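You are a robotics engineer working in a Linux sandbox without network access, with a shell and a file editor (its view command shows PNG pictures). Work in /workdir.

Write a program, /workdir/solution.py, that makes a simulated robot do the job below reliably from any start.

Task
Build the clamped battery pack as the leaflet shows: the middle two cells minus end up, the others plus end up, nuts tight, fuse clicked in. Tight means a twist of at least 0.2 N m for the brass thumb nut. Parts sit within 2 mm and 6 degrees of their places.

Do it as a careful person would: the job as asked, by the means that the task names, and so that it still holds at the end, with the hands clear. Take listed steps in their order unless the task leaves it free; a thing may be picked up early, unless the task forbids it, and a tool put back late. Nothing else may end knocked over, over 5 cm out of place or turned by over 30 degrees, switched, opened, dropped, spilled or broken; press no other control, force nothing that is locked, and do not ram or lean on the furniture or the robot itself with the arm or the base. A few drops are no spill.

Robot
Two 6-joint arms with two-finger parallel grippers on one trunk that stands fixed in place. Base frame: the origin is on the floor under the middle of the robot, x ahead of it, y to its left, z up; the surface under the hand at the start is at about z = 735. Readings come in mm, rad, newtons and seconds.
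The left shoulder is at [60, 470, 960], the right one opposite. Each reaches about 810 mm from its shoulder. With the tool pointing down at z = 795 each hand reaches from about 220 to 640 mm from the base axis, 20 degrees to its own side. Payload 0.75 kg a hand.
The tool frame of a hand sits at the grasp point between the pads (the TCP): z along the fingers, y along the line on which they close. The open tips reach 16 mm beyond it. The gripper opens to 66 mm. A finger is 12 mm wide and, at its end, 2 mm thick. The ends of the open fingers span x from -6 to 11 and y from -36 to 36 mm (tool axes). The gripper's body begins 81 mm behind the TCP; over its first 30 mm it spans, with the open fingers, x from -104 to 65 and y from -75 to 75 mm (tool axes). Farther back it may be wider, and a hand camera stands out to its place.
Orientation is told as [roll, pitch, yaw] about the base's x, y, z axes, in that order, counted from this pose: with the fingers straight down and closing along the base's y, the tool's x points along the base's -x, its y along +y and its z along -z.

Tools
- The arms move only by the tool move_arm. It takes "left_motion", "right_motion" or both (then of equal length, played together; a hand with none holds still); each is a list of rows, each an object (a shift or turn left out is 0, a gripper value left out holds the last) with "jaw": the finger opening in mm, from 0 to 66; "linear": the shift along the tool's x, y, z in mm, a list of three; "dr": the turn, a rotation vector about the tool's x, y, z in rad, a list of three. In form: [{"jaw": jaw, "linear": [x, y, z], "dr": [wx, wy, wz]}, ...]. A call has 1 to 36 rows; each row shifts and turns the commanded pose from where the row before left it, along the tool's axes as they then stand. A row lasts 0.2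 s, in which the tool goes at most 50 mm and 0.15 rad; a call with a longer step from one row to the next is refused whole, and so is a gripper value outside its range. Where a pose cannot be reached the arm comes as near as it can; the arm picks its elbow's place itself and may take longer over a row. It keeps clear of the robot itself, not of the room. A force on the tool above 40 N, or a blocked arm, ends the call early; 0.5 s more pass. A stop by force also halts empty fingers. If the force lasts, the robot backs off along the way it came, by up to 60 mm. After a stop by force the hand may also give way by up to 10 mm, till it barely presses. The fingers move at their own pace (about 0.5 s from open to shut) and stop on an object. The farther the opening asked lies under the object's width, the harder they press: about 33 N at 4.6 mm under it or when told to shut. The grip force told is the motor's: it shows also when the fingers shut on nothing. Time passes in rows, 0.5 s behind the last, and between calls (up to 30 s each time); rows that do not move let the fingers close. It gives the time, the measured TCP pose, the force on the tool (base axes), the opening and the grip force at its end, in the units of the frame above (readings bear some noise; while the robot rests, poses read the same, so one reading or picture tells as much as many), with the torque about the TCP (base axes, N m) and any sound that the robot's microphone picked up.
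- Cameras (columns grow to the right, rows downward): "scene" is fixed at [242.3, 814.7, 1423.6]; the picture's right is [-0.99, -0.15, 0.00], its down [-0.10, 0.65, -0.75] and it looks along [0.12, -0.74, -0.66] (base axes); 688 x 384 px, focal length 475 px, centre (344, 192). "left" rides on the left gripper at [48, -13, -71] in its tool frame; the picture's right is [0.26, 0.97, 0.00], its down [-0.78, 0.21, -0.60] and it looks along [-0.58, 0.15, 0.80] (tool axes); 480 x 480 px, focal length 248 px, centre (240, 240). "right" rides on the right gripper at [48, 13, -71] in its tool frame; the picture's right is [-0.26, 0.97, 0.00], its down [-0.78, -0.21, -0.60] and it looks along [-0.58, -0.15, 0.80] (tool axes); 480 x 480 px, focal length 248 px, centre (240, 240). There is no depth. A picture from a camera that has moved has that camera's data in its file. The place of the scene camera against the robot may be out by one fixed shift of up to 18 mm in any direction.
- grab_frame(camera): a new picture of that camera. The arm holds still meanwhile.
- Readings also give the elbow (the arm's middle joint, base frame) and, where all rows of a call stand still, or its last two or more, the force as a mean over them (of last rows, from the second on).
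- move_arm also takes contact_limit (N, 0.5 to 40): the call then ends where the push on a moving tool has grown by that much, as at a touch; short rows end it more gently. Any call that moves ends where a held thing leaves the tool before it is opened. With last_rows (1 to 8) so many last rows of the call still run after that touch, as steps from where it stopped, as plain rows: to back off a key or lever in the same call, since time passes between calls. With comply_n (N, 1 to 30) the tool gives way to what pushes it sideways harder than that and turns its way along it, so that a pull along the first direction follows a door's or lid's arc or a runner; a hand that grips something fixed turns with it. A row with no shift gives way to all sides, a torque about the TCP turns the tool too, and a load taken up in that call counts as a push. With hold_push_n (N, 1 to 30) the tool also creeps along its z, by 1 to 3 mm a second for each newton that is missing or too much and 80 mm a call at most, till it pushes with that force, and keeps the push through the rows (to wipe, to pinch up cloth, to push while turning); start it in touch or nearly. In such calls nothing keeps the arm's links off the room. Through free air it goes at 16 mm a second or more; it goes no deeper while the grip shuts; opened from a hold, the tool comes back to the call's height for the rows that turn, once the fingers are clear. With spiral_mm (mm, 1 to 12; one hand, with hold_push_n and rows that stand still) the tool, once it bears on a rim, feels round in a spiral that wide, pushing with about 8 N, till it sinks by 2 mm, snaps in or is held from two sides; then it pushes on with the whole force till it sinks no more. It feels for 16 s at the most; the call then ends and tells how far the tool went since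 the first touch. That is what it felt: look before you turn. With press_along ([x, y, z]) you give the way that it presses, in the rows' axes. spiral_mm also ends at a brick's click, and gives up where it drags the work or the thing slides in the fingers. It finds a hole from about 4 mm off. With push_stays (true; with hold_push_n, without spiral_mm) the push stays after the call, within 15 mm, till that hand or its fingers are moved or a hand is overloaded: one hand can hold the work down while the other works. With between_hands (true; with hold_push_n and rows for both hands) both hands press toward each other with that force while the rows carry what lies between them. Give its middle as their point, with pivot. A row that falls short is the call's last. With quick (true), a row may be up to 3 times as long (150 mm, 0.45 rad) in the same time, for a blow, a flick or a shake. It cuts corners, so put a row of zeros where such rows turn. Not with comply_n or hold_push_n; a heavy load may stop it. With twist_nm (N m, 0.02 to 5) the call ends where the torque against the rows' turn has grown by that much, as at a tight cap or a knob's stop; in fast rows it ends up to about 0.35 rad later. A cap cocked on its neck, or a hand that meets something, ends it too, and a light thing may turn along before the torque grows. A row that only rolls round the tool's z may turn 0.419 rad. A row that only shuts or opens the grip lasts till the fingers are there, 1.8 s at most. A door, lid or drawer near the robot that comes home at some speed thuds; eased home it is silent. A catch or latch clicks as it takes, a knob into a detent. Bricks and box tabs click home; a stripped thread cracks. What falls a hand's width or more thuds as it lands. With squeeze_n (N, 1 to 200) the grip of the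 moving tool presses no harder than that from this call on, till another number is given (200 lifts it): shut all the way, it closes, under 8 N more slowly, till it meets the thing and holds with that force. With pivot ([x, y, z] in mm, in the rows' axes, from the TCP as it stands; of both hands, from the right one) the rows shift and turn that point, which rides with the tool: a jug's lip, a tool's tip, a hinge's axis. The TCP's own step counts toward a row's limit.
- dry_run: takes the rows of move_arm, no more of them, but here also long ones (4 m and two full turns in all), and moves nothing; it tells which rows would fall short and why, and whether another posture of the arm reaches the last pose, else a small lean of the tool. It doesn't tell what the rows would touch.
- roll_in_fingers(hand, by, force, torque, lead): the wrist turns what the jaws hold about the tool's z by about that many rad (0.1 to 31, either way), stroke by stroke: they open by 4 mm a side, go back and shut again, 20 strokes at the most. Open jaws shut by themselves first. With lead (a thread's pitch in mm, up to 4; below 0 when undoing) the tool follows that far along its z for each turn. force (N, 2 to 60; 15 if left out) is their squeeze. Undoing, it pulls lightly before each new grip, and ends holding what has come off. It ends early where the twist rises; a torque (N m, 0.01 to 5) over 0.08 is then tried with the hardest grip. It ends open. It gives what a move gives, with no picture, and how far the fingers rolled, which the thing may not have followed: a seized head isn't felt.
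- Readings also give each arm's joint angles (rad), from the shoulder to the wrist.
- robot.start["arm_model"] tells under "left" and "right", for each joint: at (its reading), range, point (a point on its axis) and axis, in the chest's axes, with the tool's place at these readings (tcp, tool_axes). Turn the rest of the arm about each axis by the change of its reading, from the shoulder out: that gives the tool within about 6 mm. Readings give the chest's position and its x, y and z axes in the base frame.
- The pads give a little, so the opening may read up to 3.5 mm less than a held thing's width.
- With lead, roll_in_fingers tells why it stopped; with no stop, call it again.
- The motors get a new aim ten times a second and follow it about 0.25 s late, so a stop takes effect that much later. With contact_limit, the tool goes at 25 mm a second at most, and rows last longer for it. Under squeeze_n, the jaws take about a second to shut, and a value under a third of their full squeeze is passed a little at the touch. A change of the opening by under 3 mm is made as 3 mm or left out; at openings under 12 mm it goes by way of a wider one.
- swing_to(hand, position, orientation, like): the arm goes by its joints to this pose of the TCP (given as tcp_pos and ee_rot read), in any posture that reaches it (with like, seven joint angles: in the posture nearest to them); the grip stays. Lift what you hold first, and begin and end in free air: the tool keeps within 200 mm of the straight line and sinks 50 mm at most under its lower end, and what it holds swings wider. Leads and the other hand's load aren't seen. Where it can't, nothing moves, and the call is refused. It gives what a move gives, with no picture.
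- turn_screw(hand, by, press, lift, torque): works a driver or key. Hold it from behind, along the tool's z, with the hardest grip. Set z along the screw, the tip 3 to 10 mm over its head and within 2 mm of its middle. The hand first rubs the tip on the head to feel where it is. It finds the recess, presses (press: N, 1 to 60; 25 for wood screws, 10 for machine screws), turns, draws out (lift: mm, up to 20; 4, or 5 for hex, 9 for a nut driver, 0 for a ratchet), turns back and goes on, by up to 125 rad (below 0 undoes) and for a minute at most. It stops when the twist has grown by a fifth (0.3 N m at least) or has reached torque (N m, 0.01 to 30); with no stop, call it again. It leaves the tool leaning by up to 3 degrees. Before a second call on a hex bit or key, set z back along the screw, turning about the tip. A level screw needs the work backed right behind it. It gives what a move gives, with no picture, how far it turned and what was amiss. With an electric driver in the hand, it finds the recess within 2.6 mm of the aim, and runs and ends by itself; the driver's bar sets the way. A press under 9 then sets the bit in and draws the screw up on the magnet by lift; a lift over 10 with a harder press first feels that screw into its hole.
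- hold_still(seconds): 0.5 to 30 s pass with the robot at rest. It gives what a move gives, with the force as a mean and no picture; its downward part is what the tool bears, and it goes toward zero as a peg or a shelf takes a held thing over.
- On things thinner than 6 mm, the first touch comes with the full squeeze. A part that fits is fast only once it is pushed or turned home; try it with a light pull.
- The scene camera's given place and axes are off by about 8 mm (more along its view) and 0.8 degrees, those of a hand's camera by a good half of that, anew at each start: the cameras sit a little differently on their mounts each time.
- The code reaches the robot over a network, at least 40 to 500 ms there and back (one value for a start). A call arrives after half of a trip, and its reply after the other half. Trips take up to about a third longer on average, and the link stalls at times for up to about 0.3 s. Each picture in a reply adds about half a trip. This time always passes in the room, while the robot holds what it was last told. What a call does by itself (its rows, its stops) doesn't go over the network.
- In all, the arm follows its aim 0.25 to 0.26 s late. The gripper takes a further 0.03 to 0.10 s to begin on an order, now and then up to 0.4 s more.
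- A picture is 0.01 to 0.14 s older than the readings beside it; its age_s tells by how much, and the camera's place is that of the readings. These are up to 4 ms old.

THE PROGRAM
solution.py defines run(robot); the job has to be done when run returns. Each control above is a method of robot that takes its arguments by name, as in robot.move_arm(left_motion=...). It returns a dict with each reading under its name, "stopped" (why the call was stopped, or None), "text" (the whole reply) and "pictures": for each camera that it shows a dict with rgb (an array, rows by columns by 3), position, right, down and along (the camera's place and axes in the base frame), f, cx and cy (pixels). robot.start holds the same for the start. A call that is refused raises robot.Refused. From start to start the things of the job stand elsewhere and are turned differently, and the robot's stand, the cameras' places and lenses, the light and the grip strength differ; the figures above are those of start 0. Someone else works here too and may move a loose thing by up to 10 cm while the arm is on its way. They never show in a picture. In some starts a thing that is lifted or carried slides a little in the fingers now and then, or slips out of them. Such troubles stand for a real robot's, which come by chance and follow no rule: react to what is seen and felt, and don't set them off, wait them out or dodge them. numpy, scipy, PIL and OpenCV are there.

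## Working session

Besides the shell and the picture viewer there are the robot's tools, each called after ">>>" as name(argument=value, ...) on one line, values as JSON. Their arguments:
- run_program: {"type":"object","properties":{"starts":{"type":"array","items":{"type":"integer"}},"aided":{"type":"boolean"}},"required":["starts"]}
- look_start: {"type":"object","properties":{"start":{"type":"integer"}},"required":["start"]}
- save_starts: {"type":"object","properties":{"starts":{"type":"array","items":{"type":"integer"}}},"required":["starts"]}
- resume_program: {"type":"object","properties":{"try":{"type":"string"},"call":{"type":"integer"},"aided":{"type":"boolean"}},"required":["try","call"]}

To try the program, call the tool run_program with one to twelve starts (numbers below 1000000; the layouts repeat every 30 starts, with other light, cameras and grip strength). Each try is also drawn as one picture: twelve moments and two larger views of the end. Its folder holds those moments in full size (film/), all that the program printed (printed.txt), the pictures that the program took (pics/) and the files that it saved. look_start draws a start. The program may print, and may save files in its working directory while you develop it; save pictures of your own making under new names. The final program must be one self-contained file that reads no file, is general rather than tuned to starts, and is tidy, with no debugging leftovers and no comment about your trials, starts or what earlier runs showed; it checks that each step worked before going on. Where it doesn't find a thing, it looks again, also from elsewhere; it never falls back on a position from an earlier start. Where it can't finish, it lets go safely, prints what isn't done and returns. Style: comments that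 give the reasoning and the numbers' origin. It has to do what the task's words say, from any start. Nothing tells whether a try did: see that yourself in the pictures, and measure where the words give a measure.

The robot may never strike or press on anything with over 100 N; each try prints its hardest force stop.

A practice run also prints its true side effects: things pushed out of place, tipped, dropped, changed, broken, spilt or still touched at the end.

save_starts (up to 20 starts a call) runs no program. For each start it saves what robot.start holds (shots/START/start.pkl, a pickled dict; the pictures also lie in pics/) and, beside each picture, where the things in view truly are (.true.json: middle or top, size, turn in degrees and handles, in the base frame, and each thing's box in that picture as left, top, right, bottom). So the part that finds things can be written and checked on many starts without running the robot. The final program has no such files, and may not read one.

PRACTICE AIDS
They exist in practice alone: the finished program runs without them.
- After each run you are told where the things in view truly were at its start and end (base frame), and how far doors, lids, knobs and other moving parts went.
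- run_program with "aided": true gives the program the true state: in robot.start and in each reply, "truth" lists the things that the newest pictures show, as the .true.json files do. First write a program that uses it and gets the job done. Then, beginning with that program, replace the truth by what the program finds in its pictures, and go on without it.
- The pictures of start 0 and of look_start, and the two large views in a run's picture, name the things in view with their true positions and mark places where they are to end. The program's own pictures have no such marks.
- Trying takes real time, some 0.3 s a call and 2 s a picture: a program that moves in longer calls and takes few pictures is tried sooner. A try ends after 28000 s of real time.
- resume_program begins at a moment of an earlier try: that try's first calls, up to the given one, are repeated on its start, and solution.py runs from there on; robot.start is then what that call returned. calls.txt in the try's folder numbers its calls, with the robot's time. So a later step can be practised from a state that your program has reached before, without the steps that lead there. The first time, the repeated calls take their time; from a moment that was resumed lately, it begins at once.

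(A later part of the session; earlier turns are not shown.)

```bash
cd /workdir; ls; wc -l src/*; cat build.py; cat ed.py
```

```text
an.py
build.py
cal010.pkl
chk.py
ck.py
col.pkl
dev.json
dev0.py
e1.py
e10.py
e11.py
e12.py
e13.py
e14.py
e15.py
e16.py
e17.py
e2.py
e3.py
e4.py
e5.py
e6.py
e7.py
e8.py
e9.py
ed.py
fits006.pkl
fits007.pkl
fits009.pkl
fr.py
head.py
kin0.py
lay.py
lg.py
lib.py
lq.py
m1.py
m10.py
m11.py
m12.py
m13.py
m14.py
m15.py
m16.py
m17.py
m18.py
m19.py
m2.py
m20.py
m21.py
m22.py
m23.py
m24.py
m25.py
m26.py
m27.py
m28.py
m29.py
m3.py
m30.py
m31.py
m32.py
m33.py
m34.py
m35.py
m36.py
m37.py
m38.py
m39.py
m4.py
m40.py
m41.py
m42.py
m43.py
m44.py
m45.py
m46.py
m47.py
m48.py
m49.py
m5.py
m50.py
m51.py
m52.py
m53.py
m54.py
m55.py
m56.py
m57.py
m58.py
m59.py
m6.py
m60.py
m61.py
m62.py
m63.py
m64.py
m65.py
m66.py
m67.py
m68.py
m69.py
m7.py
m70.py
m71.py
m8.py
m9.py
mont.py
mounts010.pkl
p_body.py
p_dev.py
p_exp.py
p_exp_nut1.py
p_fuse.py
p_pulse.py
p_round.py
p_survey.py
pics
plot.py
rec.py
rp.py
runs
sc.py
sh.py
shots
slips.py
solution.py
src
src_bak1
src_bak2
src_bak3
src_bak4
src_bak5
src_bak6
start0
t1.py
t2.py
t3.py
t4.py
t5.py
t6.py
t7.py
t8.py
tcp.py
tr.py
tri.py
tw.sh
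v
vis0.py
vw.py
    83 src/a_geom.py
   261 src/b_arm.py
   265 src/c_shapes.py
   377 src/d_vision.py
   225 src/e_world.py
   400 src/f_plan.py
   738 src/g_steps.py
  2349 total
import sys,glob
parts=sorted(glob.glob('/workdir/src/[a-y]_*.py'))
s=''.join(open(p).read() for p in parts)
for extra in sys.argv[1:]: s+='\n\n'+open('/workdir/'+extra).read()
open('/workdir/solution.py','w').write(s)
def sub(f,a,b,n=1):
    f=f if '/' in f or f.startswith('p_') else __import__('glob').glob(f'/workdir/src/{f}_*.py')[0]
    s=open(f).read(); assert s.count(a)==n,(f,a,s.count(a)); open(f,'w').write(s.replace(a,b))
def cut(f,a,b,new):
    f=f if '/' in f or f.startswith('p_') else __import__('glob').glob(f'/workdir/src/{f}_*.py')[0]
    s=open(f).read(); i=s.index(a); j=s.index(b,i) if b else len(s); open(f,'w').write(s[:i]+new+s[j:])
```

```bash
cd /workdir; cat src/g_steps.py
```

```text
# ---------------------------------------------------------------------------
# The job.
# ---------------------------------------------------------------------------
class Task:
    """One part to build in: its seat in the pack, and the height of the rim or the rods' tips that it has to pass."""

    def __init__(self, words, shape, seat, rim):
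        self.words, self.shape, self.seat = words, shape, seat
        self.drop = {NARROW: 7, WIDE: 7, CELL: 6}.get(shape, 0)     # the fingers have no room to take it any lower
        self.on_rods = shape in (*SLABS, SLEEVE, NUT)
        bottom = carry(seat, shape.skin)[:, 2].min()
        self.gate = rim - bottom                                    # so high over its seat it must be lined up
        self.rise = max(self.gate + 32, ROD_TOP + 22 - bottom)      # from here up it is clear of the pack

    def takes(self, thing):
        """Whether this loose thing will do.  A cell is not turned over: two of the six stand minus end up."""
        return thing.shape is self.shape and thing.seat is None and thing.pose[2, 2] * self.seat[2, 2] > -0.5


CLAMPED = 91.0     # the top of the terminal plate, which the nuts bear on
THREAD = 6.0       # a nut slips onto its rod till it is so far over that
LEAD = 1.0         # and then goes down by this much a turn
TIGHT = 0.2        # N m, from the task
# The wrist's own friction adds 0.05 N m to a reading, which scatters by 0.03.  So two readings are wanted as high as the
# first of these.  The pads may slip over the nut's corners before that; then less has to do, stroke by stroke.
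TWISTS = TIGHT + np.array([0.10, 0.10, 0.07, 0.07, 0.05, 0.05])
STROKE = 5.15      # the roll of the wrist in one stroke, well within its range
# The leaflet's steps.  Each seat's height is the sum of the parts under it.
TASKS = [
    Task('narrow plate into the base', NARROW, flat(-24, 0, 10), 12),
    Task('wide plate into the base', WIDE, flat(12, 0, 10), 12),
    Task('lower frame', LOWER, flat(0, 0, 14), ROD_TOP),
    *(Task('cell, minus end up', CELL, flat(x, y, 14) @ END_OVER_END, 26) for x, y in SLOTS if x == 0),
    *(Task('cell, plus end up', CELL, flat(x, y, 14), 26) for x, y in SLOTS if x != 0),
    *(Task('sleeve', SLEEVE, flat(x, 0, 26), ROD_TOP) for x in (-ROD_X, ROD_X)),
    Task('upper frame', UPPER, flat(0, 0, 72), ROD_TOP),
    Task('wide plate into the upper frame', WIDE, flat(-12, 0, 79), 81),
    Task('narrow plate into the upper frame', NARROW, flat(24, 0, 79), 81),
    Task('terminal plate', TERMINAL, flat(0, 0, 83), ROD_TOP),
    *(Task('nut', NUT, flat(x, 0, CLAMPED + THREAD), ROD_TOP) for x in (-ROD_X, ROD_X)),
    Task('fuse', FUSE, flat(0, 0, 92), 102),
]
# How far a thing may sit from where it is believed to in the fingers: along x, along z, and turned about y.
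AS_TAKEN = (1.7, 0.7, 0.015)       # it still stands at its known height
UNMOVED = (0.3, 0.5, 0.01)
AS_CARRIED = (0.3, 3.3, 0.09)      # it can have slid down or tipped
AFTER_A_SLIP = (2.5, 4.1, 0.15)
# Where a part that does not go in is tried next: again at the middle, then on two rings round it.
SEARCH = [(0, 0), (0, 0), *circle(0.9)[::3], *circle(1.7)[1::2]]


def looking(x, y, z, yaw, lean):
    """Hand pose whose camera looks toward `yaw`, with the fingers leaning that way; angles in degrees."""
    return pose((x, y, z), rot(Z * yaw * DEG) @ rot(-Y * lean * DEG) @ POINT_DOWN)


PARKED = {'left': looking(310, 470, 980, 0, -10), 'right': looking(310, -470, 980, 0, -10)}
# These cover the bench from two sides at least, and vary every joint for the sake of the calibration.
SURVEY = {'left': [(300, 400, 950, 0, -10), (470, 380, 940, -10, -10), (440, 150, 940, -25, -8), (290, 130, 950, -20, -10),
                   (380, 90, 930, 50, -5), (400, 250, 930, -110, 0), (520, 120, 930, -50, 12)],
          'right': [(300, -260, 950, 0, -10), (420, -100, 940, 20, 0), (290, -40, 950, 15, -8), (340, -40, 930, 95, 0),
                    (370, 40, 920, 60, 18), (480, -30, 920, 45, 18), (400, -100, 920, -45, 0)]}


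class Job:
    def __init__(self, robot):
        self.robot = robot
        self.arms = [Arm(robot, 'left'), Arm(robot, 'right')]
        self.world = World(self.arms)
        self.built = []          # the things in the pack, from the base up
        self.pack = None         # the pack's pose
        self.done = {}           # for each task that is done, its thing
        self.twist = 0.0         # the twist that both nuts have been found to bear

    # ----- moving and looking -----

    def look(self, arm):
        if arm.held:
            arm.held.pose = arm.hand @ arm.held.grip
        return View(self.robot.grab_frame(camera=arm.side)['pictures'][arm.side], arm)

    def travel(self, arm, hand, jaw=None):
        """Go to a pose by a clear way, with the other arm parked unless it holds the pack down."""
        for other in self.arms:
            if other is not arm and other.bend > 0 and norm((other.hand - PARKED[other.side])[:3, 3]) > 40:
                other.follow(route(self.world, other, PARKED[other.side]))
        if jaw is not None and abs(jaw - arm.jaw) < 1:
            jaw = None
        arm.command = None       # over thousands of rows the summed command drifts, so it is set anew
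        if not arm.follow(route(self.world, arm, hand), jaw=jaw):
            raise Trouble(f'the {arm.side} arm was stopped on its way')

    def survey(self):
        """Learn where the cameras and the hands truly are, and find all the parts."""
        world, views = self.world, []
        for arm in self.arms:
            arm.jump(arm.joints_for(PARKED[arm.side]))
        for arm in self.arms:
            self.travel(arm, looking(*SURVEY[arm.side][0]))
            fingers = []
            for jaw in (20, 35, 50):
                arm.grip(jaw)
                fingers.append(self.look(arm))
            arm.mount = find_mount(fingers, arm.sign)
            own = []
            for place in SURVEY[arm.side]:
                self.travel(arm, looking(*place), WIDEST)
                own.append(self.look(arm))
            arm.wood = find_wood(own)
            views += own
        world.find_bearings(views)
        for shape in COUNTS:
            world.discover(shape, views)
            if shape in (TERMINAL, CELL, FUSE):
                world.calibrate()
        world.chart(views)
        for shape in COUNTS:
            if shape in world.missing():
                self.search(shape)

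    def views_of(self, point, count=2, before=None):
        """Pictures of a point from 170 mm off, from sides as different as can be had, also from a camera's `before`."""
        hands = np.array([looking(*point, *angles) @ pose((20, 0, -170)) for angles in grid(range(0, 360, 30), [0, 15, 30])])
        arm = min((arm for arm in self.arms if not arm.held), key=lambda arm: np.sort(strain(arm, hands))[4])
        costs, points = strain(arm, hands), np.vstack([self.world.solids(None), self.world.relief])
        costs += [(30 - room(arm, hand, WIDEST, points)) / 3 for hand in hands]
        sides, views = unit((hands @ arm.mount)[:, :2, 3] - point[:2]), []
        while len(views) < count and costs.min() < np.inf:
            if before is not None:
                costs += 3 * (1 + sides @ unit(before[:2, 3] - point[:2])) ** 2
            self.travel(arm, hands[costs.argmin()], WIDEST)
            views.append(self.look(arm))
            before = views[-1].camera
        return views

    def searching(self, likely):
        """Pictures from round a likely point, then from all over the bench."""
        points = sorted(grid([340, 520], [-220, -40, 140, 320]), key=lambda point: norm(point - likely[:2]))
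        return (self.views_of(np.append(point[:2], TABLE)) for point in [likely] + points)

    def search(self, shape):
        """Look until all things of a shape are known again."""
        likely = next((thing.middle for thing in self.world.all(shape)), (420, 100))       # at its fellows, or mid bench
        for views in self.searching(self.world.last_seen.get(shape, likely)):
            self.world.review(views)
            if shape not in self.world.missing():
                return
        raise Lost(f'the {shape.name} is nowhere to be seen')

    def find_pack(self):
        """Measure the pack's pose anew.  Someone may have shifted it, but is taken not to have turned it round."""
        deck, height = self.deck, self.deck.seat[2, 3]
        usual = next(stance for stance in STANCES if stance.shape is deck.shape)
        raised = Stance(deck.shape, usual.rests, [(name, z + height, *rest) for name, z, *rest in usual.pattern])
        loose = [thing for thing in self.world.things if thing.seat is None]
        for views in self.searching(self.pack[:3, 3]):
            fits = []
            for view in views:
                for pack in [self.pack] + view.candidates(raised, loose)[:4]:
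                    pack = pack @ EITHER_WAY[int(pack[:3, 0] @ self.pack[:3, 0] < 0)]
                    others = [(thing.shape, pack @ thing.seat) for thing in self.built if thing is not deck]
                    fits.append(view.sight(deck.shape, pack @ deck.seat, 10, 1.5, blockers=others))
            fit = best_of(fit for fit in fits if good(fit, 0.6, 0.25))
            # At its old place a poorer fit will do, since a fallen part may lie on it.
            if good(fit, 0.7, 0) or fit and apart(fit.pose, deck.pose) < 4:
                return self.move_pack(fit.pose @ inv(deck.seat))
        raise Trouble('the pack is nowhere to be seen')

    # ----- taking and setting down -----

    def pick(self, thing, move):
        """Take a thing as planned.  Tells whether it did; if not, what is known of the thing has changed."""
        arm, world, planned = move.arm, self.world, thing.pose
        jaw = opening(move.width + 20 * abs(move.skew), 7 if thing.shape in PLATES else PICK_PLAY)
        self.travel(arm, skewed(planned @ move.grip, move.skew) @ pose(-Z * HOVER), jaw)
        view = self.look(arm)
        fit = world.sight(view, thing, 8, sink=1.5)
        if not good(fit, 0.7, 0.25) or abs(fit.pose[2, 3] - planned[2, 3]) > 4:
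            world.forget(thing)
            world.review([view])
            return False
        thing.pose = levelled(fit.pose, planned)
        if world.orient(thing, [view]):
            thing.handled = thing.shape is WIDE       # pictures may go on disagreeing about that one, and the fingers will tell
            return False
        if thing in world.stays and norm((thing.pose - planned)[:3, 3]) < 4:
            thing.fits.append(fit)
            world.calibrate()
        world.touch(thing)
        thing.pose = pose(fit.pose[:3, 3], levelled(fit.pose, planned)[:3, :3])
        hand = skewed(thing.pose @ move.grip, move.skew)
        if not arm.reaches(hand):
            return False
        arm.land(hand, 1.5, 0.7 if 0 < move.grip[2, 3] < 1.5 else 1.2, -hand[:3, 2] * 10)       # finer just over the bench
        if (arm.hand - hand)[2, 3] < 4:       # else a fingertip stands on the thing, and closing would drag it away
            arm.grip(0)
        # The wide plate is 45 by 46 mm, and the pads give 0.9 mm on it.  On other things they give up to 3.5 mm.
        turned = thing.shape is WIDE and round(arm.jaw + 0.9) + move.width == 45 + 46
        if turned or not -4.5 < arm.jaw - move.width < 2:
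            if thing.shape is WIDE:
                thing.pose, thing.handled = thing.pose @ flat(0, 0, 0, 90 * DEG * turned), turned
            arm.grip(jaw)
            arm.line(hand @ pose(-Z * HOVER))
            return False
        # Closing has centred the thing between the fingers and squared it to them.
        off = unstep(inv(hand) @ arm.hand) * (1, 0, 1, 0, 1, 0)
        arm.held, arm.clasp, thing.grip = thing, arm.jaw, inv(move.grip @ step(off))
        thing.handled, thing.askew = True, False
        self.check_held(self.look(arm), (AS_TAKEN, AFTER_A_SLIP))
        arm.line(drawn_in(arm, pose(Z * 30) @ arm.hand))
        return True

    def check_held(self, view, doubts=(UNMOVED, AS_CARRIED, AFTER_A_SLIP)):
        """Measure anew how the thing sits in the fingers.  Tells whether the picture showed that."""
        arm, thing, best = view.arm, view.arm.held, None
        blockers = self.world.blockers(thing, thing.pose)
        for doubt in doubts:       # a farther move is believed only if it explains the picture clearly better
            fit = view.sight_held(thing.shape, thing.grip, doubt, blockers)
            least = 0.86 if thing.shape in PLATES and doubt is not doubts[0] else 0.6       # copper on copper fits many ways
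            if good(fit, max(least, best.share + 0.06 if best else 0), 0.1):
                best = fit
            if good(best, 0.88, 0.1):
                break
        if best:
            thing.pose, thing.grip = best.pose, inv(arm.hand) @ best.pose
        return best is not None

    def let_go(self, arm):
        """Open the fingers as far as the neighbours allow."""
        thing, hand = arm.held, arm.hand
        points = self.world.solids(thing)
        points = points[points[:, 2] > hand[2, 3] + 1.5]
        jaws = [opening(arm.jaw + 1.5, play) for play in (20, 14, 9, PLACE_PLAY)]
        thing.pose, thing.grip, arm.held = hand @ thing.grip, None, None
        arm.grip(next((jaw for jaw in jaws if room(arm, hand, jaw, points) > 3), jaws[-1]))

    def set_down(self, thing, move):
        """Stand the held thing on the bench, and see that it stands there."""
        arm = move.arm
        self.travel(arm, drawn_in(arm, pose(Z * 35) @ move.end @ inv(thing.grip)))
        self.check_held(self.look(arm))
        hand = move.end @ inv(thing.grip)
        hand[2, 3] += max(-2, TABLE + 1 - carry(hand, TIPS)[:, 2].min())       # fingertips pressed to the bench jam as they open
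        arm.line(pose(Z * 10) @ hand)
        arm.line(hand, 3)
        arm.settle()
        self.let_go(arm)
        thing.pose = levelled(thing.pose, move.end)
        arm.line(hand @ pose(-Z * HOVER))
        fit = self.world.sight(self.look(arm), thing, 6)
        if good(fit, 0.7, 0.25):
            thing.pose, thing.fits = levelled(fit.pose, move.end), [fit]
            self.world.stays.append(thing)
        else:
            self.world.forget(thing)

    def put_down(self, arm):
        """Stand the held thing on the nearest free spot.  If the grip allows none of its rests, let it down as it is held."""
        thing, world = arm.held, self.world
        as_held = pose(axes=(arm.hand @ thing.grip)[:3, :3])
        as_held[2, 3] = -carry(as_held, thing.shape.skin)[:, 2].min()
        for rests in (rests_on_bench(thing.shape), [as_held]):
            spots = np.vstack([world.spots(thing, rest, 16) for rest in rests])
            if thing.shape.ends == 0:
                spots = (spots[:, None] @ GRIPS[thing.shape].turns).reshape(-1, 4, 4)
            hands, points = pose(Z * 5) @ spots @ inv(thing.grip), np.vstack([world.solids(thing), world.relief])
            costs = strain(arm, hands) + norm(hands[:, :2, 3] - arm.hand[:2, 3], axis=1) / 200
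< truncated lines 270-431 >
...k, over, height):
        """Hold the thing so high over its seat, and land anew till a picture shows it there to half a mm or so."""
        drift = np.zeros(2)       # the hand shifts a little as it settles, much the same way each time
        for count, allowed in enumerate(np.geomspace(0.45, 1.1, 14)):
            arm.land(over(height, -drift), allowed, 1.3, tries=6)
            arm.settle()
            seen = self.aim(arm, task) or count > 2
            miss = self.miss(arm.held)[:2]
            if seen and np.abs(miss).max() < allowed:
                return
            drift += np.clip(miss, -2, 2) / (count + 2.5)
        raise Trouble(f'the {task.shape.name} cannot be held still over its seat')

    def insert(self, arm, task, over):
        """Lower the held thing into its hole or over the rods.  Where it is stopped, lift it and try beside."""
        for aside in SEARCH:
            arm.land(over(task.gate + 3, aside), 0.7, 2)
            if self.sink(arm, task, lambda height: over(height, aside)):
                return
            arm.line(over(task.gate + 8), 6)
            self.aim(arm, task)
        raise Trouble(f'the {task.shape.name} does not go in')

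    def plug(self, arm, task, over):
        """Set the fuse's blades into the slot and push, harder each time, till its latch is heard."""
        miss = lambda: self.miss(arm.held, arm.hand @ arm.held.grip)
        for aside in SEARCH:
            arm.line(over(task.gate + 8), 6)
            self.aim(arm, task)
            arm.land(over(task.gate + 3, aside), 0.5, 1.5, tries=7)
            arm.heard = ''
            arm.line(over(5, aside), 3)
            arm.push(arm.joints, -Z * 5)
            home = arm.joints_for(pose(-Z * miss()[2]) @ arm.hand)
            for force in (3, 10, 17, 24):       # push fits take 24 N at most
                # In the slot the blades meet their clips 6.5 mm over the seat; on its rim, at 10, a push would slide them off.
                if 'snap' in arm.heard or miss()[2] > 8.3 or norm(miss()[:2] - aside) > 2.2:
                    break
                arm.push(home, -Z * force)
            arm.settle()
            if 'snap' in arm.heard or 'click' in arm.heard:
                return
            self.aim(arm, task)
            if norm(miss() / (3, 3, 2)) < 1:       # home unheard: lifting it would lift the pack
                return
        raise Trouble('the fuse does not click in')

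    def sink(self, arm, task, over):
        """Go down to the seat in stages, so that a jam builds up no more than about 15 N.  Tells whether it got there."""
        levels = np.linspace(max(task.gate - 4.5, 0), task.drop - 1, int((task.gate - task.drop) / 9) + 2)
        for level in levels:
            arm.line(over(level), 3.5)
            short = (arm.hand - over(max(level, 0)))[2, 3]
            # The arm bends under a load, so its readings show only part of the way that it falls short.
            if short + max(arm.force[2] - 4, 0) / 3 * (level > 2) > (3 if level in levels[[0, -1]] else 4.5):
                return False
            if level == levels[0] and task.shape in SLABS:       # stopped on one rod only, it tips in the fingers
                self.check_held(self.look(arm))
                if angle_between(arm.held.pose[:3, 2], self.pack[:3, 2]) > 3 * DEG:
                    return False
        return True

    def free_hands(self):
        """After any trouble: get the hands clear and empty, and learn where the pack now is."""
        for arm in self.arms:
            if arm.held and not arm.holds():
                arm.held.pose = arm.hand @ arm.held.grip
                self.world.forget(arm.held)
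                arm.held = None
        self.raise_hands()
        for arm in self.arms:
            if arm.held:
                arm.held.seat = None
                self.put_down(arm)
        if self.built:
            self.find_pack()

    def recover(self, trouble):
        for _ in range(4):
            print(f'Trouble: {trouble}.')
            try:
                return self.free_hands()
            except Trouble as further:
                trouble = further
        raise trouble

    def attempt(self, thing, move, task=None):
        """Take a thing, and either build it in for a task or set it down elsewhere."""
        try:
            if self.pick(thing, move):
                self.build_in(task, thing, move) if task else self.set_down(thing, move)
        except Trouble as trouble:
            if not move.arm.held and thing not in self.built:
                self.world.forget(thing)
            self.recover(trouble)

    def advance(self, task):
        """Make one try at a task, or look for its part."""
        if task.shape not in self.world.missing():
            thing, move, final = plan_task(self.world, self.pack, task)
            if thing:
                return self.attempt(thing, move, task if final else None)
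            for thing in filter(task.takes, self.world.things):
                if self.twist >= TIGHT and self.shift_pack(task_costs(self.world, thing, task)):
                    return
                self.world.forget(thing)       # it may have been mistaken, so it is looked for anew
            raise Trouble(f'no hand can take the {task.shape.name}')
        if norm((self.world.last_seen.get(task.shape, Z) - self.pack[:3, 3])[:2]) < 90:
            thing = Thing(task.shape, self.pack @ task.seat)       # it may be in its seat after all
            thing.seat = task.seat.copy()
            views = self.views_of(self.pack[:3, 3] + Z * task.seat[2, 3], 3)
            self.inspect(views, task, thing, 10 if task.shape in PLATES else 3)
        if task.shape in self.world.missing():
            self.search(task.shape)

    def do(self, tasks):
        """Work till these tasks are done, always at the first that is not."""
        tries = dict.fromkeys(tasks, 0)
        while task := next((task for task in tasks if task not in self.done), None):
            tries[task] += 1
            if tries[task] > 20:
                raise Trouble(f'the {task.shape.name} could not be built in')
            try:
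                self.advance(task)
            except Trouble as trouble:
                tries[task] += 7 * isinstance(trouble, Lost)       # three searches of the whole bench are enough
                self.recover(trouble)

    def place_base(self):
        """Bring the base to where both hands can work on it, after clearing that site."""
        world, site = self.world, None
        for _ in range(12):
            for shape in world.missing():
                self.search(shape)
            if site is None:
                site = plan_site(world, TASKS)
            thing, move = plan_setup(world, site, TASKS)
            if not thing:
                world.touch(base := world.all(BASE)[0])
                base.seat, self.built, self.pack = pose(), [base], base.pose
                return
            if move.arm:
                self.attempt(thing, move)
            else:       # something has been moved meanwhile
                site = None
        raise Trouble('the base could not be moved within reach')

    # ----- the nuts -----

    def stroke(self, arm, nut, angle, push, piece):
        """Turn a nut by one stroke of the wrist, as Arm.twist does, or till it is tight."""

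        def tight(twist):
            nut.twists = sorted(nut.twists + [twist])[-2:]
            return nut.twists[0] >= TWISTS[0]

        def wound_up(height):
            """The hand so high over its grip on the nut's rim, with the wrist rolled back."""
            at, grip = pose(Z * (height + 4)) @ nut.pose, GRIPS[NUT].hands[0, 0]
            return at @ flat(0, 0, 0, STROKE / 2 - arm.sign * arm.joints_for(at @ grip)[5]) @ grip

        if norm((arm.hand - wound_up(0))[:3, 3]) < 18:       # it is there from the last stroke
            if norm((arm.hand @ inv(TCP_TO_HAND) - nut.pose)[:2, 3]) > 2.5:       # so far off its axis, a finger would hit it
                arm.line(pose(Z * 17) @ arm.hand, 6)
            arm.roll(arm.sign * arm.joints[5] - STROKE / 2)
        else:
            self.raise_hands()
            self.travel(arm, wound_up(HOVER), opening(NUT_WIDTH))
        if not self.sight_pack(self.look(arm), False, 6):
            raise Trouble('the pack is not where it was')
        if norm((arm.hand - wound_up(0))[:3, 3] / (1.2, 1.2, 2)) > 1:
            arm.land(wound_up(0), 0.7, 1.2)
        arm.grip(0)
        if abs(arm.jaw - NUT_WIDTH + 1) > 3:
            raise Trouble('the fingers have missed the nut')
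        turned = arm.twist(angle, push, piece, tight)
        nut.seat[2, 3] = max(nut.seat[2, 3] - LEAD * turned / (2 * math.pi), CLAMPED)
        self.move_pack(self.pack)
        arm.grip(opening(NUT_WIDTH))

    def run_down(self, nut):
        """Spin a nut down till it nearly bears.  A push of 10 N keeps the pack still under so little twist."""
        arm = min(self.arms, key=lambda arm: norm(nut.middle - shoulder(arm.sign)))
        for _ in range(12):
            angle = (nut.seat[2, 3] - CLAMPED - 0.3) / LEAD * 2 * math.pi
            if angle > 1:
                self.stroke(arm, nut, min(angle, STROKE), 10, STROKE)
        nut.twists = [0, 0]

    def shift_pack(self, costs_at):
        """Try to carry the clamped pack to where the next step costs clearly less.  Tells whether there is such a site."""
        self.raise_hands()
        pack = Thing(PACK, self.pack)
        pack.handled, move = True, plan_shift(self.world, pack, costs_at)
        if not move.arm or costs_at(move.end[None]) + 2.5 > costs_at(self.pack[None]):
            return False
        try:
            if self.pick(pack, move):
                self.set_down(pack, move)
        finally:
            self.move_pack(levelled(move.arm.hand @ pack.grip if move.arm.held else pack.pose, self.pack))
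        if pack not in self.world.stays:
            self.find_pack()
        return True

    def hold_down(self, arm, nut, other):
        """Press on a nut with shut fingers, leaning back so far that the other hand can spin over the other nut."""
        arm.grip(0)
        arm.bend = -1
        hands = np.array([looking(*carry(nut.pose, Z * 18.5), yaw, 66) for yaw in range(0, 360, 5)])       # a tip's corner on it
        gaps = np.array([norm((carry(hand, HAND_CORNERS * (1, arm.sign, 1)) - other.middle)[:, :2], axis=1).min() for hand in hands])
        costs = strain(arm, hands) + (np.maximum(150 - gaps, 0) / 6) ** 2       # a spinning hand sweeps a radius of 112 mm
        hand = hands[(costs + np.minimum(strain(arm, pose(Z * 90) @ hands), 20)).argmin()]
        if costs.min() < np.inf:
            arm.jump(arm.joints_for(pose(Z * 90) @ hand))
        if norm((arm.hand - hand)[:2, 3]) > 25 or arm.joints[4] > 0:
            raise Trouble(f'the {arm.side} hand cannot get to the pack')
        arm.land(pose(Z * 12) @ hand, 1.5, 4)
        arm.line(pose(Z * (hand[2, 3] - 2 - arm.hand[2, 3])) @ arm.hand, 3)
        for _ in range(2):       # the links bend under the first push, which takes some of it off
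            arm.push(arm.joints, -Z * 14)

    def let_up(self, arm):
        """Take the hand that holds the pack down away."""
        if arm.joints[4] < 0:
            arm.line(pose(Z * 90) @ arm.hand)
        arm.bend = 1
        arm.jump(arm.joints_for(PARKED[arm.side]))

    def tighten(self, nut, other):
        """Tighten a nut, while the other hand keeps the pack from turning along."""
        x, last = nut.seat[0, 3], other.twists[0] >= TIGHT
        for _ in range(3):
            if awkwardness(self.pack, x) < 1 or not self.shift_pack(lambda sites: nut_costs(sites, x, last)):
                break
        holder, arm = sorted(self.arms, key=lambda arm: arm.sign * (nut.middle - other.middle)[1])
        self.raise_hands()
        self.travel(holder, PARKED[holder.side])
        try:
            self.hold_down(holder, other, nut)
            for wanted in TWISTS:
                if nut.twists[0] < wanted:
                    self.stroke(arm, nut, STROKE, 4, 0.2)       # once it bears, its twist grows by 0.1 N m in such a piece
            if nut.twists[0] < TWISTS[-1]:
                raise Trouble('a nut does not get tight')
        finally:
            arm.grip(opening(NUT_WIDTH))
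            self.raise_hands()
            self.let_up(holder)

    def clamp(self):
        """Run both nuts down before either is tightened, so that the terminal plate stays level."""
        nuts = [thing for thing in self.built if thing.shape is NUT]
        one, other = sorted(nuts, key=lambda nut: awkwardness(self.pack, nut.seat[0, 3]))
        for action, *arguments in ((self.run_down, one), (self.run_down, other),
                                   (self.tighten, one, other), (self.tighten, other, one)):
            for _ in range(4):
                try:
                    action(*arguments)
                    break
                except Trouble as trouble:
                    for arm in self.arms:
                        if not arm.held:
                            arm.grip(opening(NUT_WIDTH, 20))
                    self.recover(trouble)
        self.twist = min(nut.twists[0] for nut in nuts)
        if self.twist < TIGHT:
            raise Trouble('the nuts could not be tightened')

    # ----- the whole job -----

    def work(self):
        self.survey()
        self.place_base()
        self.do(TASKS[:-1])
        self.clamp()
        self.do(TASKS)

    def withdraw(self):
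        """Leave nothing in the fingers, and take the hands away."""
        try:
            if any(arm.held for arm in self.arms):
                self.free_hands()
        finally:
            for arm in self.arms:
                if arm.held:       # no place could be reached, so it is let down where it is, till it touches
                    lowest = carry(arm.hand @ arm.held.grip, arm.held.shape.skin)[:, 2].min()
                    with contextlib.suppress(Trouble):
                        arm.line(pose(Z * (TABLE + 2 - lowest)) @ arm.hand, 4, contact_limit=10)
                    self.let_go(arm)
                    arm.line(drawn_in(arm, pose(Z * 60) @ arm.hand))
            self.raise_hands()
            for arm in self.arms:
                if arm.mount is not None:
                    self.travel(arm, PARKED[arm.side])
            for arm in self.arms:
                arm.jump(arm.home)


def run(robot):
    job = Job(robot)
    for part in (job.work, job.withdraw):
        try:
            part()
        except Exception as trouble:       # whatever it was, the hands must still be cleared
            print(f'Stopped: {trouble}.')
    left = [task.words for task in TASKS if task not in job.done] + ['making sure of tight nuts'] * int(job.twist < TWISTS[-1])
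    print('Not done: ' + '; '.join(left) if left else 'The pack is built, its nuts are tight and the fuse is in.')
```

```bash
cd /workdir; sed -n 268,433p src/g_steps.py
```

```text
            hands, points = pose(Z * 5) @ spots @ inv(thing.grip), np.vstack([world.solids(thing), world.relief])
            costs = strain(arm, hands) + norm(hands[:, :2, 3] - arm.hand[:2, 3], axis=1) / 200
            if costs.min(initial=np.inf) < np.inf:
                best = min(np.argsort(costs)[:300:3],
                           key=lambda k: costs[k] + 8 * math.exp(-room(arm, hands[k], opening(arm.jaw), points) / 8))
                return self.set_down(thing, Move(0, arm, end=spots[best]))
        raise Trouble(f'there is no place for the {thing.shape.name}')

    # ----- the pack -----

    def move_pack(self, pack):
        self.pack = pack
        for thing in self.built:
            thing.pose = pack @ thing.seat

    @property
    def deck(self):
        """The uppermost big part in the pack, which is what shows best of it."""
        return [thing for thing in self.built if thing.shape in SLABS][-1]

    def sight_pack(self, view, on_rods, span=None):
        """Measure the pack's pose: afresh within `span` mm, or else as a small correction.  Tells whether it showed."""
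        world, deck = self.world, self.deck
        blockers = world.blockers(deck, deck.pose)
        fit = None if span else view.refine(deck.shape, deck.pose, spread(0.7, (0.003, 0.003, 0.006)), blockers)
        if not good(fit, 0.75, 0.15):
            fit = best_of([fit, world.sight(view, deck, span or 4, sink=1.5)])
        if good(fit, 0, 0.3) and not good(fit, 0.7, 0):       # its place is in plain view, so it has been dragged
            farther = world.sight(view, deck, 13, sink=1.5)
            fit = farther if good(farther, 0.8, 0.3) else fit
            if not good(fit, 0.6, 0):
                raise Trouble('the pack is not where it was')
        if not good(fit, 0.6, 0.15):
            return False
        self.move_pack(fit.pose @ inv(deck.seat))
        if on_rods and deck.shape is not BASE:      # the frames have 0.6 mm of play on the rods
            blockers = [(thing.shape, thing.pose) for thing in self.built[1:] + [view.arm.held] if thing]
            fit = view.refine(RODS, self.pack, spread((0.5, 0.5, 0.2), (0.001, 0.001, 0.008)), blockers)
            if good(fit, 0.5, 0.02):
                self.move_pack(fit.pose)
        return True

    def vantage(self, view, hand):
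        """A pose near this one from which the pack shows well past the fingers and what they hold.

        The way there should lead beside the pack rather than over it, where a falling part would do harm.
        """
        arm, deck = view.arm, self.deck
        mount = inv(arm.hand) @ view.camera

        def worth(at):
            camera = inv(at @ mount)
            others = [(thing.shape, camera @ thing.pose) for thing in self.built if thing is not deck]
            others.append((arm.held.shape, inv(mount) @ arm.held.grip))
            weights = view.outline(deck.shape, camera @ deck.pose, others)[3]
            passing = norm(np.linspace(arm.hand[:2, 3], at[:2, 3], 20) - self.pack[:2, 3], axis=1).min()
            costs = 0.5 * norm((at - hand)[:3, 3]) + 110 * math.exp(-(passing / 75) ** 4)
            return 15 * min(weights.sum(), 220) ** 0.5 - costs if arm.reaches(at, 0.02) else -np.inf

        across = range(-120, 121, 30)
        return max(pose(grid(across, across, [0])) @ hand, key=worth)

    def aim(self, arm, task):
        """See in one picture how the thing is held and where the pack stands.  Tells whether it showed both."""
        view = self.look(arm)
        return self.check_held(view) & self.sight_pack(view, task.on_rods)

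    def miss(self, thing, at=None):
        """How far a thing's middle is from its seat, in the pack's axes."""
        return carry(inv(self.pack) @ (thing.pose if at is None else at), thing.shape.middle) - carry(thing.seat, thing.shape.middle)

    def build_in(self, task, thing, move):
        """Bring the held thing to its seat and let go of it there."""
        arm = move.arm
        thing.seat = pose(-Z * task.drop) @ inv(self.pack) @ move.end

        def over(height, aside=(0, 0)):
            """The hand's pose that holds the thing so high over its seat.  A plate levels itself as it drops."""
            grip = pose(thing.grip[:3, 3], inv(move.grip)[:3, :3]) if task.shape in PLATES else thing.grip
            return self.pack @ pose((*aside, height)) @ thing.seat @ inv(grip)

        view = self.look(arm)
        seen = self.check_held(view)
        for last in (False, True):
            self.travel(arm, self.vantage(view, drawn_in(arm, over(task.rise))))
            view = self.look(arm)
            seen |= self.check_held(view)
            with contextlib.suppress(Trouble):
                if self.sight_pack(view, task.on_rods, 8):
                    break
            if last:
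                raise Trouble('the pack does not show past the hand')
            self.find_pack()
        if not seen or not arm.reaches(np.array([over(0), over(task.gate + 8)]), -0.01).all():
            raise Trouble(f'the {task.shape.name} sits askew in the fingers')
        arm.line(drawn_in(arm, over(task.rise)), 15)
        arm.line(over(task.gate + 30))
        self.aim(arm, task)
        if task.shape in PLATES:       # touching the ridge with a plate would drag the light base along
            self.line_up(arm, task, over, max(4.2, 3.8 - carry(inv(thing.grip), TIPS)[:, 2].min()))
        else:
            (self.plug if task.shape is FUSE else self.insert)(arm, task, over)
        self.let_go(arm)
        arm.line(pose(Z * 45) @ arm.hand, 6)
        views = [self.look(arm)]
        self.raise_hands()
        if task.shape in PLATES:       # only pictures from several sides tell the 2 mm between pocket and ridge
            views += self.views_of(self.pack[:3, 3] + Z * task.seat[2, 3], 2, views[0].camera)
            for other, plate in list(self.done.items()):
                if other.shape in PLATES and other.seat[2, 3] == task.seat[2, 3]:       # the fingers may have jolted its neighbour
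                    self.inspect(views, other, plate)
        self.inspect(views, task, thing)

    def raise_hands(self):
        """Raise a hand that is at the pack till it and its load are clear of the rods and the fuse."""
        for arm in self.arms:
            lowest = carry(arm.hand @ arm.held.grip, arm.held.shape.skin)[:, 2].min() if arm.held else arm.hand[2, 3]
            if self.built and arm.bend > 0 and lowest < TABLE + ROD_TOP + 25 and norm((arm.hand - self.pack)[:2, 3]) < 110:
                arm.line(drawn_in(arm, pose(Z * (TABLE + ROD_TOP + 30 - lowest)) @ arm.hand), 6)

    def offset(self, views, task, thing, span):
        """A thing's pose against its seat, from all the pictures that show it within `span` mm of that.  Else None."""
        sightings, there = [], task.shape not in PLATES
        for view in views:
            with contextlib.suppress(Trouble):       # the thing is not yet known to hide part of the pack
                self.sight_pack(view, task.on_rods, 4)
            seat = self.pack @ thing.seat
            sink, lean = (1.0, 0.02) if task.shape in PLATES else (2.5, 0.03)
            fit = view.sight(thing.shape, seat, span, sink, lean, self.world.blockers(thing, seat))
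            if good(fit, 0.6, 0.2):
                sightings.append((fit, inv(view.camera) @ seat))
                there = there or view.copper(thing.shape, fit.pose) > 0.3       # glare can spoil any one picture
        if not (sightings and there):
            return None
        misfit = lambda six: np.concatenate([six / (span, span, 2.5, 0.03, 0.03, 0.1)]
                                            + [fit.misfit(seat @ step(six)) for fit, seat in sightings])
        off, slope = jacobian(misfit, np.zeros(6))
        return step(-np.linalg.lstsq(slope, off, rcond=None)[0])

    def inspect(self, views, task, thing, span=3):
        """See whether a thing is in its seat.  If so, its task is done and it is part of the pack from now on."""
        off = self.offset(views, task, thing, span)
        self.built = [other for other in self.built if other is not thing]
        self.world.things = self.world.others(thing) + [thing]
        self.done.pop(task, None)
        seat = self.pack @ thing.seat
        if off is None:
            seated = False
        elif task.shape in PLATES:       # a pocket has 1 mm of play; a plate beyond that has an edge up on the ridge
            moves = carry(off, thing.shape.hulls[0]) - thing.shape.hulls[0]
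            seated = np.abs(moves[:, :2]).max() < (1.0 if moves[:, 2].max() > 1.3 else 1.8)
        else:                 # one picture tells the height to a few mm; a part that is hung up stands at its gate
            seated = norm(self.miss(thing, seat @ off) / (3, 3, np.clip(task.gate / 2, 4, 6))) < 1
        if seated:
            self.done[task] = thing
            self.built.append(thing)
            self.move_pack(self.pack)
        elif off is not None and task.shape in PLATES:
            thing.pose, thing.seat = levelled(seat @ off, pose(Z * 2) @ seat), None
        else:
            thing.pose = seat
            self.world.forget(thing)

    def line_up(self, arm, task, over, height):
        """Hold the thing so high over its seat, and land anew till a picture shows it there to half a mm or so."""
        drift = np.zeros(2)       # the hand shifts a little as it settles, much the same way each time
```

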